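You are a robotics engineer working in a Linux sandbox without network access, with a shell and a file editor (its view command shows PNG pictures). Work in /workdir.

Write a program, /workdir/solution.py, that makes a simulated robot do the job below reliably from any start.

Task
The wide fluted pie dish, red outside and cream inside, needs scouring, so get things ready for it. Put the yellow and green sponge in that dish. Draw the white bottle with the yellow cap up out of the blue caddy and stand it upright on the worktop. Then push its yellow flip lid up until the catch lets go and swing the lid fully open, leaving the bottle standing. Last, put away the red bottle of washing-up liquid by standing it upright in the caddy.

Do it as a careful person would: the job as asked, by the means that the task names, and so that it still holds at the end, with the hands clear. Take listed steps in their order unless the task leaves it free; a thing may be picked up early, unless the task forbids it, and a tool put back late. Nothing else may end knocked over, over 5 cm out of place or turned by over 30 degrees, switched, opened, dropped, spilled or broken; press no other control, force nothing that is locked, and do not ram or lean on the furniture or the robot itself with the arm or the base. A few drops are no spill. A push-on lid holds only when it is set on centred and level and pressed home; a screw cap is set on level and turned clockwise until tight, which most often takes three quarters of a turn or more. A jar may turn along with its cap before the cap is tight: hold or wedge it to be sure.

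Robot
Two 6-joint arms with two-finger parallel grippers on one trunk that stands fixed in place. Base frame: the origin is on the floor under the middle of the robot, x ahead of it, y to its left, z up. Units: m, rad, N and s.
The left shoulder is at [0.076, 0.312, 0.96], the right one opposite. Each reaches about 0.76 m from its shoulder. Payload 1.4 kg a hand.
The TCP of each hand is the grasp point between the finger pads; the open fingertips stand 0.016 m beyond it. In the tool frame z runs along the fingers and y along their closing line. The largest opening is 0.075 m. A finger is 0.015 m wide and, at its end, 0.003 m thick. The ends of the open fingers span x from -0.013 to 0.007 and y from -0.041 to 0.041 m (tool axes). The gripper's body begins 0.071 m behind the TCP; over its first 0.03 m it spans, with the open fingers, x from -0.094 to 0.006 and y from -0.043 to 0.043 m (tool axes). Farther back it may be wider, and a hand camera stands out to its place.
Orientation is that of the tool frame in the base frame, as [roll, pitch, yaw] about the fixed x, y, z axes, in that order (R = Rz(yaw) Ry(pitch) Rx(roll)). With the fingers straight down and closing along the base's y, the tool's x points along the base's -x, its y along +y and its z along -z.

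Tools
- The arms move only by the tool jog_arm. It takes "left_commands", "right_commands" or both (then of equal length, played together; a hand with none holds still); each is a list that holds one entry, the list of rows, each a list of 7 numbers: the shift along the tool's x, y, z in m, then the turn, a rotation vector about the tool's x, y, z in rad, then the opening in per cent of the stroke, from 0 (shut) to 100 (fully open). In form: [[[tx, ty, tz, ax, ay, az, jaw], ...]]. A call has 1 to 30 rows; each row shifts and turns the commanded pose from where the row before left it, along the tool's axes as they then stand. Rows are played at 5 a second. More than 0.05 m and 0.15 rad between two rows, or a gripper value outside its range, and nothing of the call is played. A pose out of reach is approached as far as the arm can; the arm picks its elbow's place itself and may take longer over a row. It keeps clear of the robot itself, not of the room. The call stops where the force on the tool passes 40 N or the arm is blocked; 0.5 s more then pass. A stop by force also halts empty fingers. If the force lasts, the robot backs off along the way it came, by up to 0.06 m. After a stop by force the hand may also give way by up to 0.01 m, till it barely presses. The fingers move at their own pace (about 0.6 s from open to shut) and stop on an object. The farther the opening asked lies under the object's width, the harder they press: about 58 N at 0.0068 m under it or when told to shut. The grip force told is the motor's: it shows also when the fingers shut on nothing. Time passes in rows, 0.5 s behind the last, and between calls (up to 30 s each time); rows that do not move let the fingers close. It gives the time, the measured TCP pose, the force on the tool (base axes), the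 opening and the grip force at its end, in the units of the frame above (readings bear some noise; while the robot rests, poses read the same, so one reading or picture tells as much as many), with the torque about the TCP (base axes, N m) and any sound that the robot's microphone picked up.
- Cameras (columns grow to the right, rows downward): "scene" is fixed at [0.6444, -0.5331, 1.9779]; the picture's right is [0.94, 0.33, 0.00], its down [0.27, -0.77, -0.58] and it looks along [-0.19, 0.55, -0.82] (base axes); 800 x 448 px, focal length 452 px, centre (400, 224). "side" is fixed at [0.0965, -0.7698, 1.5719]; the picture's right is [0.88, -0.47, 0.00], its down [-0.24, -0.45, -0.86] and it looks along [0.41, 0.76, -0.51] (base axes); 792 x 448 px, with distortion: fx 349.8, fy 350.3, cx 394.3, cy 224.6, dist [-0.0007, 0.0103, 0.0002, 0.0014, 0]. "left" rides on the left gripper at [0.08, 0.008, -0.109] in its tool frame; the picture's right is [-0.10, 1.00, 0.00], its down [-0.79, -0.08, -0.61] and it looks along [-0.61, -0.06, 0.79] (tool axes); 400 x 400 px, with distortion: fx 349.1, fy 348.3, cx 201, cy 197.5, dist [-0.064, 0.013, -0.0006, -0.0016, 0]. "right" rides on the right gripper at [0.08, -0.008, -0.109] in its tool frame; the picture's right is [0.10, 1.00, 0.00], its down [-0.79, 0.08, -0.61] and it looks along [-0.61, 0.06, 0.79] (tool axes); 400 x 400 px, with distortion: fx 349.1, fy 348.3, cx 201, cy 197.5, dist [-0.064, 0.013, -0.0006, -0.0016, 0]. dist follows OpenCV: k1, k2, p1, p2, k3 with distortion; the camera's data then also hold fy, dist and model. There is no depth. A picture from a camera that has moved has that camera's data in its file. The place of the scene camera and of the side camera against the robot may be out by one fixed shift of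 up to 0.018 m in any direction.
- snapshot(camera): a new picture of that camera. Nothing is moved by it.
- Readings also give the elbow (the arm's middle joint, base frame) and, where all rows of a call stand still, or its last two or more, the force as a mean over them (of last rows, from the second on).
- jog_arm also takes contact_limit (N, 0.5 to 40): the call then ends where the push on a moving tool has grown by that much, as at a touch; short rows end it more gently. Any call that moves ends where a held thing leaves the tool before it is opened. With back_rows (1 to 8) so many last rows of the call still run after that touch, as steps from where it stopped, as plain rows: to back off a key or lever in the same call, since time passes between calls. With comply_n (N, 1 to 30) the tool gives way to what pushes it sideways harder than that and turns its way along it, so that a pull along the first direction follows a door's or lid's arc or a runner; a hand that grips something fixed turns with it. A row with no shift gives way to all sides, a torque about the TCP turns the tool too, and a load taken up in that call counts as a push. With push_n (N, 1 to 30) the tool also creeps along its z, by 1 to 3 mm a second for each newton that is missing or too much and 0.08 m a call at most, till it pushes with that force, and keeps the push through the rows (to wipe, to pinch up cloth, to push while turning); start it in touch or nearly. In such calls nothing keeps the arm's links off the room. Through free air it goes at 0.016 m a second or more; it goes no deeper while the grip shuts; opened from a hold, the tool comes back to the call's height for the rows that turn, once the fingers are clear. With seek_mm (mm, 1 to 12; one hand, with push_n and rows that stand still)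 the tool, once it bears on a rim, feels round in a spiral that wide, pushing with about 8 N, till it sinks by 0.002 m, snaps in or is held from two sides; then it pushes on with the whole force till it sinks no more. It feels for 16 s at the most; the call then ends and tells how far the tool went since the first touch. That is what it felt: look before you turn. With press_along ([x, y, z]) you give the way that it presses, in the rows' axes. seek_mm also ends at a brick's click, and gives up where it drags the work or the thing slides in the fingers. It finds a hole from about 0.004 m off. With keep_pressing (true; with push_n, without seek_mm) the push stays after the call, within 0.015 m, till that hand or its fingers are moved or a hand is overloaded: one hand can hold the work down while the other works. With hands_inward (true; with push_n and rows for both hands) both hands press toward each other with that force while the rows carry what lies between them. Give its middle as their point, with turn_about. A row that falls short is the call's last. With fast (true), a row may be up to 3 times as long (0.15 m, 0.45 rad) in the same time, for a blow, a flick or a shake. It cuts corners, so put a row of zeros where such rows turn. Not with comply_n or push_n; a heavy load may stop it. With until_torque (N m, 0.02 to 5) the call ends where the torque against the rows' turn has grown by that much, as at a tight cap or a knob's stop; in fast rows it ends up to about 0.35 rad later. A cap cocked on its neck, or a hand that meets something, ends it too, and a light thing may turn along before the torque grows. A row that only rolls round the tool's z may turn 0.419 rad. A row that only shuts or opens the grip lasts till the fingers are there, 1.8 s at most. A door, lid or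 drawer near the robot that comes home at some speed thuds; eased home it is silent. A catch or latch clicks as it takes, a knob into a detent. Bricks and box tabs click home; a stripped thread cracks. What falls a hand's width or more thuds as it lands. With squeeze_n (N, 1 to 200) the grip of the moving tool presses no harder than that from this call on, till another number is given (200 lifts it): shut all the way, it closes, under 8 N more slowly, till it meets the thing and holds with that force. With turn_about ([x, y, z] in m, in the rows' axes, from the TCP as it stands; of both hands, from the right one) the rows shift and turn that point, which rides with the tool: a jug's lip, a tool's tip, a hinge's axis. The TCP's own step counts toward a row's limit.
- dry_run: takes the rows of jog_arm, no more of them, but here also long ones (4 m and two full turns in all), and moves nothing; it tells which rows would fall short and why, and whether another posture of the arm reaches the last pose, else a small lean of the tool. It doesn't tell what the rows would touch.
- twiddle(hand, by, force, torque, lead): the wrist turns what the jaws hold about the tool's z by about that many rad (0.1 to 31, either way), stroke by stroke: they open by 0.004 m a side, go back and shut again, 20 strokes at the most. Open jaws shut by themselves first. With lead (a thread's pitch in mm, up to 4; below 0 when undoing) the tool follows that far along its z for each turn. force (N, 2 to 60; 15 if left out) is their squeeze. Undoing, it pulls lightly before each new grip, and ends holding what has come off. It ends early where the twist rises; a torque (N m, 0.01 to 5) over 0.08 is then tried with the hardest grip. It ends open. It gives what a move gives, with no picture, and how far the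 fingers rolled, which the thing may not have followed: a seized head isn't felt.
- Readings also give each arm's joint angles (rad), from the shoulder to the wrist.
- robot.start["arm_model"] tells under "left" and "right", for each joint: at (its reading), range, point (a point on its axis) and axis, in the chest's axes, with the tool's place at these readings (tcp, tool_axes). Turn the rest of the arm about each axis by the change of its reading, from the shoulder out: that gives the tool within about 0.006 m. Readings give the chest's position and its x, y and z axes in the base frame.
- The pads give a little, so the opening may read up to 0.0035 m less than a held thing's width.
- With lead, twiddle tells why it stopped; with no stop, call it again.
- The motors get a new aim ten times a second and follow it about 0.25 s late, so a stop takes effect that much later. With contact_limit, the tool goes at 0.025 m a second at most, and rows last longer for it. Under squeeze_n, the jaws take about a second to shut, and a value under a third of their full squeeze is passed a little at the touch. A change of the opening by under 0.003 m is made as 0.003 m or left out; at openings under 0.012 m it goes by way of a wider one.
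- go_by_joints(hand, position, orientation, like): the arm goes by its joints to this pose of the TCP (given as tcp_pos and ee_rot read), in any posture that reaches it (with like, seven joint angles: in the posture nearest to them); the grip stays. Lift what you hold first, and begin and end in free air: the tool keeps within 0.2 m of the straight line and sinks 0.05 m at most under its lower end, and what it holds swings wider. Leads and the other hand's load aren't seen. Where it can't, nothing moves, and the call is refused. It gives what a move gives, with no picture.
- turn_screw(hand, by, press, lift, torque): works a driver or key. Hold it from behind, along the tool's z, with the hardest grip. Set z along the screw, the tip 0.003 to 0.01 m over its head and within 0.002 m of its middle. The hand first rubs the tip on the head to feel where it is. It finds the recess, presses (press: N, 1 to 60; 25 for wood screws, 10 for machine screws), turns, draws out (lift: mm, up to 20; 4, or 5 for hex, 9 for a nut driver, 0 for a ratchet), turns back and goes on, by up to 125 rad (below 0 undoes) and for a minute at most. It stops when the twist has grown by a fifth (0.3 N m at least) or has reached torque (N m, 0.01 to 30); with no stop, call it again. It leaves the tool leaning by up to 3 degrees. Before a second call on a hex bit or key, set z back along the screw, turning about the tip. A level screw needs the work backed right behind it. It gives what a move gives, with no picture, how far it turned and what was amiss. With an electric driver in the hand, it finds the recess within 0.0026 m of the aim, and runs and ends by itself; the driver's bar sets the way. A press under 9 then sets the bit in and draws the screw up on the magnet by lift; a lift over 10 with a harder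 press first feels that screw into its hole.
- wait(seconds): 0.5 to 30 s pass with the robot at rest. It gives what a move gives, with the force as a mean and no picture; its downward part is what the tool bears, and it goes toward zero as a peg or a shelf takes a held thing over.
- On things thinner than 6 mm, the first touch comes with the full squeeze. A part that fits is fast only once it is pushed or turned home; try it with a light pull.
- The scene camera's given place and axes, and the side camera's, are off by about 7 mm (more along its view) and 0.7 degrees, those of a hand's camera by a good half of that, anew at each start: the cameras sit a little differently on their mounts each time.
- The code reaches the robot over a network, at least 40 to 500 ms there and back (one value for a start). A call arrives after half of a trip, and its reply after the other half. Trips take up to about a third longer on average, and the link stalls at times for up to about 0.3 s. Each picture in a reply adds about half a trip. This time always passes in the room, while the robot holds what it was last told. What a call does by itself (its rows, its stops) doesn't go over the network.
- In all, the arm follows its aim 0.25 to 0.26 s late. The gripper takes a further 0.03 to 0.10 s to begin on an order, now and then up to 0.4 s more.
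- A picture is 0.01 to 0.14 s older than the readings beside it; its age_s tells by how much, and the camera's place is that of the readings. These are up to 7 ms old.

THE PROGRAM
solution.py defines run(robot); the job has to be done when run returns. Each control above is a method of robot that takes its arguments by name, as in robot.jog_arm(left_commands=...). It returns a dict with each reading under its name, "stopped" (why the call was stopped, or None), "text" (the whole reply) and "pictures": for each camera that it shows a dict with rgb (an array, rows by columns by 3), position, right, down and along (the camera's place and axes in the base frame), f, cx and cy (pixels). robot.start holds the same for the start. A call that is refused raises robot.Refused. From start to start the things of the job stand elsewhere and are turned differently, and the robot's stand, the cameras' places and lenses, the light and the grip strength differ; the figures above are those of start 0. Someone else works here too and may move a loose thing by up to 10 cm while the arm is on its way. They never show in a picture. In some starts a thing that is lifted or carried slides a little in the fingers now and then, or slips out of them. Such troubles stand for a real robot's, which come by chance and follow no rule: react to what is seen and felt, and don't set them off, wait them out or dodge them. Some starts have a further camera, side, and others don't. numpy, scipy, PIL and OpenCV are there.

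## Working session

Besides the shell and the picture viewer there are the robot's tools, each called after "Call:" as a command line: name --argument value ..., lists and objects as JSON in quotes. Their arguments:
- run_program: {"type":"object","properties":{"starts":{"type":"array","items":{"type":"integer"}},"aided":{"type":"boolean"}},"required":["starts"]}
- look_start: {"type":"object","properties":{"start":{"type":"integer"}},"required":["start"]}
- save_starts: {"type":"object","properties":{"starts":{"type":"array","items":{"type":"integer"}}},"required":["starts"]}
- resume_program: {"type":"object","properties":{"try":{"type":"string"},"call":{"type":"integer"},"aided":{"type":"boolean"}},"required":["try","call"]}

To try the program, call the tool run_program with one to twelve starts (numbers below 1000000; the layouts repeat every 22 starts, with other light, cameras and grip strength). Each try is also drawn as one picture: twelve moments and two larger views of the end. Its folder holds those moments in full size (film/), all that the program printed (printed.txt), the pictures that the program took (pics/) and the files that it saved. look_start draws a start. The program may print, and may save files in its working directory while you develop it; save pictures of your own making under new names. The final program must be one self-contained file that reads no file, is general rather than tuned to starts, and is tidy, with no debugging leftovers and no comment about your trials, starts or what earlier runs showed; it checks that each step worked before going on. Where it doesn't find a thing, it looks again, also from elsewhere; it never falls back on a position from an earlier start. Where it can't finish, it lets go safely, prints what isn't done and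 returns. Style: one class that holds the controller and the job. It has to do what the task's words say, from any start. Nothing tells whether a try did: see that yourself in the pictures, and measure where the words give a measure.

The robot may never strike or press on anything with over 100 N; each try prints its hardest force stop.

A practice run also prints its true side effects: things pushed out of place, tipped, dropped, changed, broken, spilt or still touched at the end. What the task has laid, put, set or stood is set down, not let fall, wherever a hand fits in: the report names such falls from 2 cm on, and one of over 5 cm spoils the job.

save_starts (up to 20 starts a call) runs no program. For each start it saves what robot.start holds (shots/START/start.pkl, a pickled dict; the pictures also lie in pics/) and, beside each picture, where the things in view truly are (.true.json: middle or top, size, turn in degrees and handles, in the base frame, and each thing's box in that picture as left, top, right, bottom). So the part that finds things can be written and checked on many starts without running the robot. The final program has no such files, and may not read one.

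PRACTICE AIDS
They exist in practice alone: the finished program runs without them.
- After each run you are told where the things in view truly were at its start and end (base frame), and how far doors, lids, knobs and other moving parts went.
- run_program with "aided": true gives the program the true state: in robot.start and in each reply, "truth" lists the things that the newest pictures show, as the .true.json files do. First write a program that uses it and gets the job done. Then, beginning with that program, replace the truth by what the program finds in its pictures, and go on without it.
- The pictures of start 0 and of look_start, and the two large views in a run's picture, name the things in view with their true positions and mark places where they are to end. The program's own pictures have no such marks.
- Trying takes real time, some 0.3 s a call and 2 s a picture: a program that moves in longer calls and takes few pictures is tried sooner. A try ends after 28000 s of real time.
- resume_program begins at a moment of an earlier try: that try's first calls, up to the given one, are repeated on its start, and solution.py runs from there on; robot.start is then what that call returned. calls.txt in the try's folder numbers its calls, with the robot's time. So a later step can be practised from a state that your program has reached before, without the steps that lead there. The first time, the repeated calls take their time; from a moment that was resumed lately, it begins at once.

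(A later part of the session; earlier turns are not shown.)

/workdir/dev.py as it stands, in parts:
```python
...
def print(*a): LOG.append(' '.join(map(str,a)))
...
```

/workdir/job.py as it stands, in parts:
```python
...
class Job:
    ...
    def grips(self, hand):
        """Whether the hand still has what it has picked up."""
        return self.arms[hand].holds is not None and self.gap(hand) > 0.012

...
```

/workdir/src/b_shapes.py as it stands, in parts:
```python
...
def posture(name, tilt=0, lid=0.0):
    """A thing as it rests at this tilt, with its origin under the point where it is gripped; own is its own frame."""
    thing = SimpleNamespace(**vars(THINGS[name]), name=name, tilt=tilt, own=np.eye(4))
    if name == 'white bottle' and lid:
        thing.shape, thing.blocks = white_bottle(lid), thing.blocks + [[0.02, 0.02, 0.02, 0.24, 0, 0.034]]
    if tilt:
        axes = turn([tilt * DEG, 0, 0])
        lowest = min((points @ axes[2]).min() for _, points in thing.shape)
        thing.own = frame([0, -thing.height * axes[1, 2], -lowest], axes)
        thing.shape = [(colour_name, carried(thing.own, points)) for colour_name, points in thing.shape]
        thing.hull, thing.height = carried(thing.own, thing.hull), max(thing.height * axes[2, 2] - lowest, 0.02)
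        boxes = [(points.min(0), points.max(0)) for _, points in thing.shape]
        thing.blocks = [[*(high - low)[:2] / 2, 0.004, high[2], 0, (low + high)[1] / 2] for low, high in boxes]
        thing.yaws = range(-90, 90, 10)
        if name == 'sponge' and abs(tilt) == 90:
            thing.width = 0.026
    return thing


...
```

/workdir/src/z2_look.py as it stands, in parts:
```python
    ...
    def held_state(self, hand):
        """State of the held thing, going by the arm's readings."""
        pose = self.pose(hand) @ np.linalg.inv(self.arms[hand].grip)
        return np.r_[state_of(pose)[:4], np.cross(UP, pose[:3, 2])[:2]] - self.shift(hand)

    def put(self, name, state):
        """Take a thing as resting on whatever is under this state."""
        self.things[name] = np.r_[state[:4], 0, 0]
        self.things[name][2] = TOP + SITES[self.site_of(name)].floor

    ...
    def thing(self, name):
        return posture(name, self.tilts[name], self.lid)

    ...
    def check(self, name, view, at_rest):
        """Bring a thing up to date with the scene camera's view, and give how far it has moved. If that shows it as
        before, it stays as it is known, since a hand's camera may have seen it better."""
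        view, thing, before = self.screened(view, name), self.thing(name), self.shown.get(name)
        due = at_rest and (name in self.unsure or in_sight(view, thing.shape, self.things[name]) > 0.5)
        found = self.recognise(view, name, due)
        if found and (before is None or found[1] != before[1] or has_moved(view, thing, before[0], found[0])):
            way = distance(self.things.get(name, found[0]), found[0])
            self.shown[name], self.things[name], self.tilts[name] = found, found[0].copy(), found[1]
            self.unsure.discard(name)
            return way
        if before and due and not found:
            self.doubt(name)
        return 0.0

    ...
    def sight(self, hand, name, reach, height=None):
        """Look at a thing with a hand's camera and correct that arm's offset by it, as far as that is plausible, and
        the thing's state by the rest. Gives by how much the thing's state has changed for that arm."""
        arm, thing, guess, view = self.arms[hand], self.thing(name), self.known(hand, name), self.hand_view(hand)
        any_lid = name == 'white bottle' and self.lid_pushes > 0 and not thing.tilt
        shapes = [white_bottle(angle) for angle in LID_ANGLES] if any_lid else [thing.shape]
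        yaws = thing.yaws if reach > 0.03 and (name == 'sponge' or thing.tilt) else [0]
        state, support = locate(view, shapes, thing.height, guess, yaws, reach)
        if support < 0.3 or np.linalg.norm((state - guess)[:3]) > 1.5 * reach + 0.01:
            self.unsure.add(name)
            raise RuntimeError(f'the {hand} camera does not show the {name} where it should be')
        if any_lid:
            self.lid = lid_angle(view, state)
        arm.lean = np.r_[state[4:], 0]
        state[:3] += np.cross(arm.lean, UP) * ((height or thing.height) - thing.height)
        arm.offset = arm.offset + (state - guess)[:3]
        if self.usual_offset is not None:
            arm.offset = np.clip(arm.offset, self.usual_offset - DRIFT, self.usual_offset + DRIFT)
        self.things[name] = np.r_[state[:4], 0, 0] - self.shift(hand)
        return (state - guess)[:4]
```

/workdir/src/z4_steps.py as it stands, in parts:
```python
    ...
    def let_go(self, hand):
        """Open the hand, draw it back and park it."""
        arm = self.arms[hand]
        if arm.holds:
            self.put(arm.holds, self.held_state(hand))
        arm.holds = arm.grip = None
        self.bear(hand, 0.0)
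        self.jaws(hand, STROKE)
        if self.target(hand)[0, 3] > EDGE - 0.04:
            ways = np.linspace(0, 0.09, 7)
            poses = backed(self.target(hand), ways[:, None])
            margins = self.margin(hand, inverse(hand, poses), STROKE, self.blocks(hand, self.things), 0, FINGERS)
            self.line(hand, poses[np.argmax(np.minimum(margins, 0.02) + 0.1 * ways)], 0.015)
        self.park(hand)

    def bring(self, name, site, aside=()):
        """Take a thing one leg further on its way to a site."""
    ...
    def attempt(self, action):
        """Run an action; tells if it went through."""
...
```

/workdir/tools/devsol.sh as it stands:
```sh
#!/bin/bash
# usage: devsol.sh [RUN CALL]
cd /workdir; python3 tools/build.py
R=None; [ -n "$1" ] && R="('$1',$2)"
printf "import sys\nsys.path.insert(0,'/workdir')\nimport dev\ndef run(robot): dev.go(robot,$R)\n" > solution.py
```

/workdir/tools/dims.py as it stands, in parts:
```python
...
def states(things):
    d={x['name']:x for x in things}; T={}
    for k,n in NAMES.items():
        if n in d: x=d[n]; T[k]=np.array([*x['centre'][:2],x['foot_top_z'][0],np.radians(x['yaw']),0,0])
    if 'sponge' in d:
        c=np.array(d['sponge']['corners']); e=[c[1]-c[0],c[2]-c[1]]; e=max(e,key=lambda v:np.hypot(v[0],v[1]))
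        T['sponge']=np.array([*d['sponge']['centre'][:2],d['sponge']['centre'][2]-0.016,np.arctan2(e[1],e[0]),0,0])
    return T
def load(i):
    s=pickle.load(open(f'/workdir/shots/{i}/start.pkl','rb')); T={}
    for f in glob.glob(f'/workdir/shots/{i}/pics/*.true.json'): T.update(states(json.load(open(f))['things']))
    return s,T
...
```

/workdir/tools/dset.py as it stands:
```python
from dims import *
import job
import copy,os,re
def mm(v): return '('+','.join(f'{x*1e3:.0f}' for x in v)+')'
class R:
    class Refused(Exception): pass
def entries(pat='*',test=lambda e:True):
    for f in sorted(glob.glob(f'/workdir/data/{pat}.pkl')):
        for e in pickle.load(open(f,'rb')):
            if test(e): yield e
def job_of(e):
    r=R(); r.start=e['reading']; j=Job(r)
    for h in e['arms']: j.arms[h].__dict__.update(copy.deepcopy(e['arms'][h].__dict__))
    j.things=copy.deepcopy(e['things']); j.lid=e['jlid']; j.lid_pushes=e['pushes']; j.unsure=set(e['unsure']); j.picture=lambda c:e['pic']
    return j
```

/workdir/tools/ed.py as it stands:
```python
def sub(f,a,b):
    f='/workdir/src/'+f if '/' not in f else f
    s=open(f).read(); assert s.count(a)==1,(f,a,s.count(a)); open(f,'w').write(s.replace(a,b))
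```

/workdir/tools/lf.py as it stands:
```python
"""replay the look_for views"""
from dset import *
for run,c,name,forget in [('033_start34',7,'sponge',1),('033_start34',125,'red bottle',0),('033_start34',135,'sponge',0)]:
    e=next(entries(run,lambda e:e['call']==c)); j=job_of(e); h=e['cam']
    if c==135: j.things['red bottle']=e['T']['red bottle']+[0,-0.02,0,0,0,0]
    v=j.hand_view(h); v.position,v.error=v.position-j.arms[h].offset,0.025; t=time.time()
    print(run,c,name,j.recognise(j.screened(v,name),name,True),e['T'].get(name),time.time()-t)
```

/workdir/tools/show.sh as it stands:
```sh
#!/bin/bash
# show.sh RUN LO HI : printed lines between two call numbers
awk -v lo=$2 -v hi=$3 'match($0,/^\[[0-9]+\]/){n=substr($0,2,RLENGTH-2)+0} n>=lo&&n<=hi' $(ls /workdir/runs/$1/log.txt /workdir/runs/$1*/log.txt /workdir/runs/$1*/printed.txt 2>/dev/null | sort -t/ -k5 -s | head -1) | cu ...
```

```bash
cd /workdir/tools; export OMP_NUM_THREADS=1; sed -i "s/('033_start34',7,'sponge',1)/('033_start34',11,'sponge',1)/" lf.py; python3 lf.py; cd ..; tools/show.sh 033_start34 4 16
```

```text
033_start34 11 sponge (array([ 0.4497, -0.1215,  0.9204, -0.3572,  0.    , -0.    ]), 0) [ 0.441  -0.105   0.923   2.7673  0.      0.    ] 19.89998507499695
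033_start34 125 red bottle None [0.488 0.112 0.927 2.426 0.    0.   ] 11.75805926322937
033_start34 135 sponge (array([ 0.7073, -0.1392,  0.9088,  0.4007,  0.    , -0.    ]), 0) [ 0.637  -0.152   0.93    3.0529  0.      0.    ] 14.4126877784729
[4] 10.7 R get_ready>swing p=(278,-301,1178) hp=-0,30 e=(-2,-1,-2) 0.5d aim=(-0,1,5) w=0.0 gap=74.9
[5] survey True unsure ['sponge'] w(0.499,0.121,0.923,-90)(-6,-29) r(0.446,-0.299,0.923,-22)(-8,-30) c(0.562,0.220,0.923,-90)(-2,-20) d(0.653,-0.177,0.923,-90)(1,-37)
      TRUE d(0.652,-0.140,0.923,-174) c(0.564,0.240,0.923,-90) w(0.505,0.150,0.927,-90) r(0.454,-0.269,0.923,164) s(0.441,-0.105,0.923,159) tilts [] lid -0.0
[6] 23.5 R register>travel>swing p=(350,-296,1195) hp=1,45 e=(3,3,-2) 0.5d aim=(-0,1,1) w=0.0 gap=74.9
[7] sight R red bottle (0.457,-0.272,0.940,-17) reach 0.08 lean [-0.1 -3.2] sup 0.74  offset (10,27,17) vs true (3,-3,17) -1
[8] 27.8 R register>park>travel>swing p=(280,-302,1179) hp=-1,29 e=(-0,-2,-1) 0.7d aim=(-2,0,-1) w=0.0 gap=74.9
[9] survey False unsure ['sponge'] w(0.499,0.121,0.923,-90)(-6,-29) r(0.446,-0.299,0.923,-17)(-8,-30) c(0.562,0.220,0.923,-90)(-2,-20) d(0.653,-0.177,0.923,-90)(1,-37)
      TRUE d(0.652,-0.140,0.923,-174) c(0.564,0.240,0.923,-90) w(0.505,0.150,0.927,-90) r(0.454,-0.269,0.923,164) s(0.441,-0.105,0.923,159) tilts [] lid -0.0
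[9] look_for sponge
[10] 35.1 R take_stock>look_for>travel>swing p=(294,-188,1118) hp=26,60 e=(-1,2,-2) 0.6d aim=(-1,1,1) w=0.0 gap=74.9
[12] 57.3 R take_stock>look_for>park>travel>swing p=(279,-298,1183) hp=0,29 e=(-1,2,3) 0.7d aim=(-1,-1,-3) w=0.0 gap=74.9
[12] found (0.449,-0.122,0.921,-20) 0 true (0.441,-0.105,0.923,159)
Next: put the sponge in the dish
  plan (('sponge', 'right', 'dish'),) [-1.347  0.892  0.025  0.018 -0.    -0.01   0.136  0.015 -0.038] margin 24 cost 0.88
[13] 61.7 R pick_up>close_in>travel>swing p=(386,-70,1035) hp=-19,51 e=(0,-1,1) 0.2d aim=(-1,1,-1) w=0.0 gap=74.9
[14] sight R sponge (0.449,-0.093,0.931,-22) reach 0.06 lean [ 2.8 -2.7] sup 0.98  offset (0,29,8) vs true (8,12,8) -1
[15] 65.2 R pick_up>close_in>line p=(406,-79,985) hp=-17,51 e=(1,-1,-2) 0.3d aim=(-0,1,2) w=0.0 gap=74.9
[16] sight R sponge (0.447,-0.098,0.932,-23) reach 0.025 lean [ 2.8 -3.1] sup 0.96  offset (-2,24,9) vs true (6,7,9) -1
```

```bash
cd /workdir && python3 - <<'E'
import sys; sys.path.insert(0,'/workdir/tools')
from ed import sub
sub('z4_steps.py','''        """Open the hand, draw it back and park it."""
        arm = self.arms[hand]
        if arm.holds:
            self.put(arm.holds, self.held_state(hand))
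''','''        """Open the hand, draw it back, look whether what it had has stayed there, and park it."""
        arm, name, had = self.arms[hand], self.arms[hand].holds, self.grips(hand)
        if name:
            self.put(name, self.held_state(hand))
''')
sub('z4_steps.py','''0.1 * ways)], 0.015)
''','''0.1 * ways)], 0.015)
        if had:
            self.attempt(lambda: self.sight(hand, name, 0.025))
''')
sub('z2_look.py','''        if any_lid:
            self.lid = lid_angle''','''        self.unsure.discard(name)
        if any_lid:
            self.lid = lid_angle''')
sub('b_shapes.py','''thing.blocks + [[0.02, 0.02, 0.02, 0.24, 0, 0.034]]
''','''thing.blocks + [[0.02, 0.02, 0.02, 0.24, 0, 0.034]]
        thing.yaws = range(-90, 91, 30) if lid > 90 * DEG else [0]
''')
E
tools/show.sh 021_start14 132 152 220; tools/devsol.sh 021_start14 141; python3 -c "
import pickle;print(sorted(pickle.load(open('runs/021_start14/states.pkl','rb')))[-16:])"
```

```text
[132] sight L red bottle (0.556,-0.110,0.930,-8) reach 0.025 lean [ 1.2 -2.3] sup 0.79  offset (4,-12,7) vs true (2,-2,7) -3
[133] 319.5 L pick_up>close_in>line p=(557,-111,1127) hp=-53,14 e=(0,-1,1) 0.8d aim=(0,-0,-4) w=0.0 gap=74.9
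[134] 321.3 L jaws (0, 200) gap=29.7 force=53.8 e=(1,-1,1)
[135] 323.4 L pick_up>line p=(558,-112,1147) hp=-52,14 e=(1,-2,-3) 0.3d aim=(-1,-0,62) w=0.0 gap=29.7
  !!stopped 136 stopped in row 4 (left hand): the held thing left the tool; the commanded pose is now the measured one
[137] 326.5 L pick_up>line p=(555,-108,1234) hp=-52,4 e=(0,0,-0) 0.0d aim=(-0,-0,0) w=4.8 gap=0.0
Trouble: the left arm stopped: stopped in row 4 (left hand): the held thing left the tool; the commanded pose is now the measured one
[138] 327.8 R jaws (0.075,) gap=74.5 force=0.0 e=(-5,-0,-1)
[139] 329.6 L jaws (0.075,) gap=74.5 force=0.0 e=(0,0,-1)
[140] 331.9 L recover>let_go>line p=(501,-36,1239) hp=-51,5 e=(2,2,-2) 0.4d aim=(-3,3,6) w=0.0 gap=74.5
[141] 334.9 L recover>let_go>park>travel>swing p=(276,301,1181) hp=0,30 e=(-4,1,1) 0.6d aim=(-1,1,-4) w=0.0 gap=74.5
[142] survey  unsure [] w(0.458,-0.178,0.923,-66)(43,-15) r(0.460,-0.042,0.923,61)(-4,176) c(0.600,0.191,0.923,-90)(-0,6) d(0.695,-0.271,0.923,-90)(-2,13) s(0.674,-0.265,0.931,-1)(-3,13)
      TRUE d(0.697,-0.284,0.923,12) c(0.600,0.185,0.923,-90) w(0.415,-0.163,0.923,-107) r(0.464,-0.218,0.921,160) s(0.677,-0.278,0.930,-179) tilts [('washi', 90)] lid 150.0
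Next: stand the red bottle in the caddy
  plan (('red bottle', 'left', 'caddy'),) [-0.791  0.262  0.     0.    -0.099 -0.063  0.013  0.    -0.077] margin 33 cost 0.32
[143] 341.8 L pick_up>close_in>travel>swing p=(400,6,1149) hp=-46,15 e=(-1,-5,-2) 0.8d aim=(0,0,-6) w=0.0 gap=74.5
[144] sight L red bottle (0.466,-0.116,0.894,60) reach 0.06 lean [ 2.2 -3.9] sup 0.24  offset (4,-12,7) vs true (2,102,-27) 80
Trouble: the left camera does not show the red bottle where it should be
[145] 344.4 R jaws (0.075,) gap=74.5 force=0.0 e=(-5,-0,-1)
[146] 345.7 L jaws (0.075,) gap=74.5 force=0.0 e=(-1,-5,-2)
[147] 348.0 L recover>let_go>line p=(339,75,1175) hp=-45,15 e=(-0,2,2) 0.2d aim=(-2,2,-4) w=0.0 gap=74.5
[148] 350.4 L recover>let_go>park>travel>swing p=(280,299,1185) hp=0,29 e=(0,-1,5) 1.0d aim=(-3,2,2) w=0.0 gap=74.5
[149] survey  unsure ['red bottle'] w(0.459,-0.178,0.923,-66)(44,-15) r(0.460,-0.042,0.923,61)(-4,176) c(0.600,0.191,0.923,-90)(-0,6) d(0.695,-0.271,0.923,-90)(-2,13) s(0.674,-0.265,0.931,-2)(-3,13)
      TRUE d(0.697,-0.284,0.923,12) c(0.600,0.185,0.923,-90) w(0.415,-0.163,0.923,-107) r(0.464,-0.218,0.921,160) s(0.677,-0.278,0.930,-179) tilts [('washi', 90)] lid 150.0
[149] 350.4 R take_stock>look_for>travel>swing p=(275,-300,1179) hp=0,30 e=(-5,-0,-1) 0.2d aim=(-4,-1,-1) w=0.0 gap=74.5
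Trouble: a pose is out of reach of the right arm
[150] 355.3 R jaws (0.075,) gap=74.5 force=0.1 e=(-5,-0,-1)
[151] 356.8 L jaws (0.075,) gap=74.5 force=0.0 e=(0,-1,5)
[152] survey  unsure ['red bottle'] w(0.459,-0.178,0.923,-66)(44,-15) r(0.460,-0.042,0.923,61)(-4,176) c(0.600,0.191,0.923,-90)(-0,6) d(0.695,-0.271,0.923,-90)(-2,13) s(0.674,-0.264,0.931,-3)(-3,14)
      TRUE d(0.697,-0.284,0.923,12) c(0.600,0.185,0.923,-90) w(0.415,-0.163,0.923,-107) r(0.464,-0.218,0.921,160) s(0.677,-0.278,0.930,-179) tilts [('washi', 90)] lid 150.0
[152] 356.8 R take_stock>look_for>travel>swing p=(275,-300,1179) hp=0,30 e=(-5,-0,-1) 0.2d aim=(-4,-1,-1) w=0.0 gap=74.5
Trouble: a pose is out of reach of the right arm
too many troubles
[137, 138, 139, 140, 141, 142, 143, 144, 145, 146, 147, 148, 149, 150, 151, 152]
```

Call:
resume_program --try "021_start14" --call 141 --aided true

```text
start 14: the program ran to its end; ended at 370 s after 20 calls; force stops 0; side effects: washing up liquid tipped; washing up liquid was dropped, not set down; picture: runs/034_start14/film.png
truly, at the start (base frame, m): sponge middle [0.403, -0.041, 0.939]; pie dish middle [0.696, -0.283, 0.945], turned 12.0 degrees; cream cleaner middle [0.541, 0.095, 1.03], turned -90.0 degrees; main worktop top [0.74, -0.16, 0.923], turned -90.0 degrees; cream cleaner flip lid middle [0.541, 0.095, 1.137], turned to -0.0 degrees (shut 0.0, open 150.0); washing-up liquid middle [0.397, -0.287, 1.035], turned -70.0 degrees; carry caddy middle [0.6, 0.185, 1.028], turned -90.0 degrees; grey-blue bowl middle [0.55, -0.605, 0.965], turned -90.0 degrees; cutlery drawer middle [0.575, 0.399, 0.718], slid to 0.0 (shut 0.0, open 0.42)
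truly, at the end (base frame, m): sponge middle [0.677, -0.278, 0.946]; pie dish middle [0.697, -0.284, 0.945], turned 12.0 degrees; cream cleaner middle [0.415, -0.163, 1.026], turned -107.0 degrees; main worktop top [0.74, -0.16, 0.923], turned -90.0 degrees; cream cleaner flip lid middle [0.453, -0.174, 1.137], turned to 150.0 degrees (shut 0.0, open 150.0); washing-up liquid middle [0.464, -0.218, 0.948], turned 160.0 degrees; carry caddy middle [0.6, 0.185, 1.028], turned -90.0 degrees
truly, parts that move: cream cleaner flip lid turns from 0 (shut) to 150 (open) degrees: -0 at the start, -0 to 150 on the way, 150 at the end; cutlery drawer slides from 0 (shut) to 420 (open) mm: 0 at the start, 0 to 0 on the way, 0 at the end; front lid clip turns from 0 (shut) to 90 (open) degrees: 0 at the start, 0 to 0 on the way, 0 at the end; right lid clip turns from 0 (shut) to 90 (open) degrees: 0 at the start, 0 to 0 on the way, 0 at the end; left lid clip turns from 0 (shut) to 90 (open) degrees: 0 at the start, 0 to 0 on the way, 0 at the end; back lid clip turns from 0 (shut) to 90 (open) degrees: 0 at the start, 0 to 0 on the way, 0 at the end
Next: stand the red bottle up again
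Trouble: there is no room to stand the red bottle up
Next: stand the red bottle up again
Trouble: there is no room to stand the red bottle up
Next: stand the red bottle up again
Trouble: there is no room to stand the red bottle up
Next: stand the red bottle up again
Trouble: there is no room to stand the red bottle up
too many troubles
```

```bash
cd /workdir && tools/show.sh 034 141 146 260; python3 - <<'E'
import cv2,glob
f=sorted(glob.glob('runs/034_start14/pics/*scene.png'))[-1]; im=cv2.imread(f); cv2.imwrite('view/p.png',cv2.resize(im,None,fx=1.6,fy=1.6,interpolation=cv2.INTER_CUBIC))
E
```

```text
[142] survey 230 unsure [] w(0.458,-0.178,0.923,17)(43,-15) r(0.432,-0.294,0.923,-20)/90(-32,-76) c(0.600,0.191,0.923,-90)(-0,6) d(0.695,-0.271,0.923,-90)(-2,13) s(0.668,-0.261,0.931,-2)(-9,17)
      TRUE d(0.697,-0.284,0.923,12) c(0.600,0.185,0.923,-90) w(0.415,-0.163,0.923,-107) r(0.464,-0.218,0.921,160) s(0.677,-0.278,0.930,-179) tilts [('washi', 90)] lid 150.0
Next: stand the red bottle up again
  choice [-1.62   0.212 -0.087  0.926  0.   ] margin -54
  choice [ 0.641  1.269  0.787 -1.002  0.018] margin -15
Trouble: there is no room to stand the red bottle up
[144] 348.9 R jaws (0.075,) gap=74.5 force=0.0 e=(-0,0,0)
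[145] 350.1 R recover>let_go>park>travel>swing p=(283,-300,1180) hp=0,30 e=(3,0,0) 0.3d aim=(1,0,3) w=0.0 gap=74.5
```

View /workdir/view/p.png

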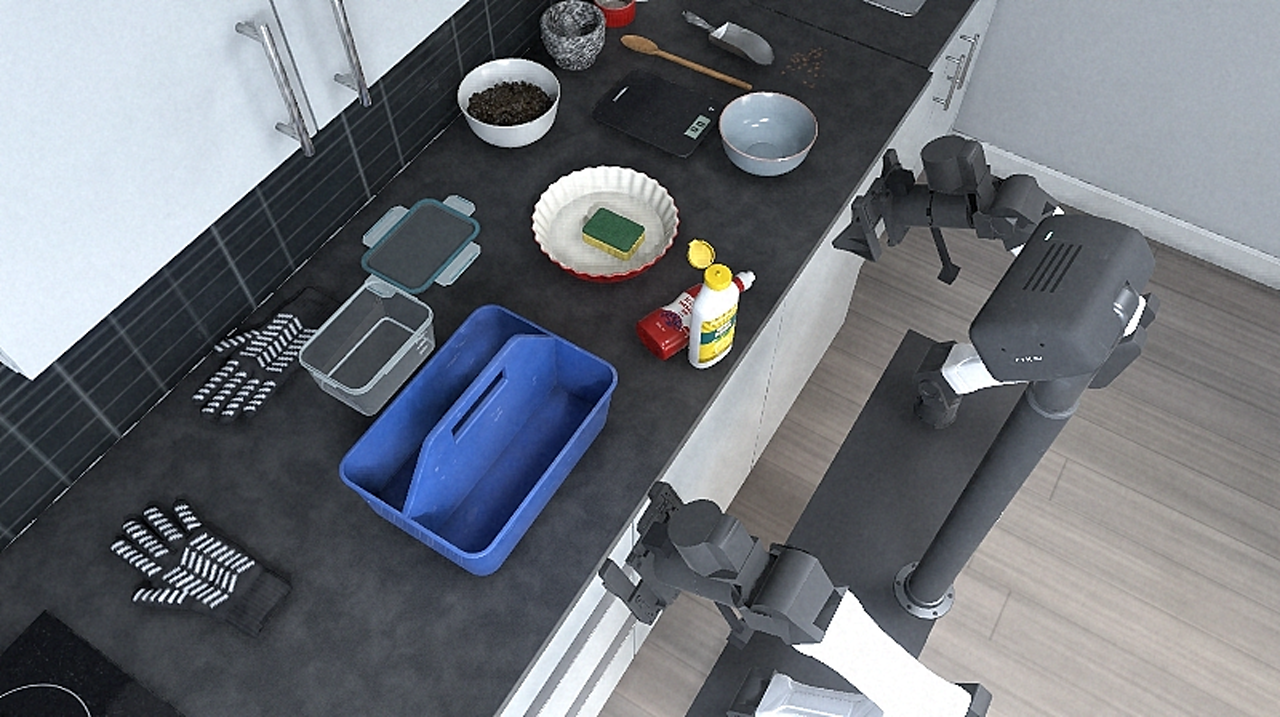

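```bash
cd /workdir && python3 - <<'E'
import sys; sys.path.insert(0,'/workdir/tools')
from ed import sub
sub('b_shapes.py','''        thing.yaws = range(-90, 91, 30) if lid > 90 * DEG else [0]
''','')
E
tools/devsol.sh
```

```text
(no output)
```

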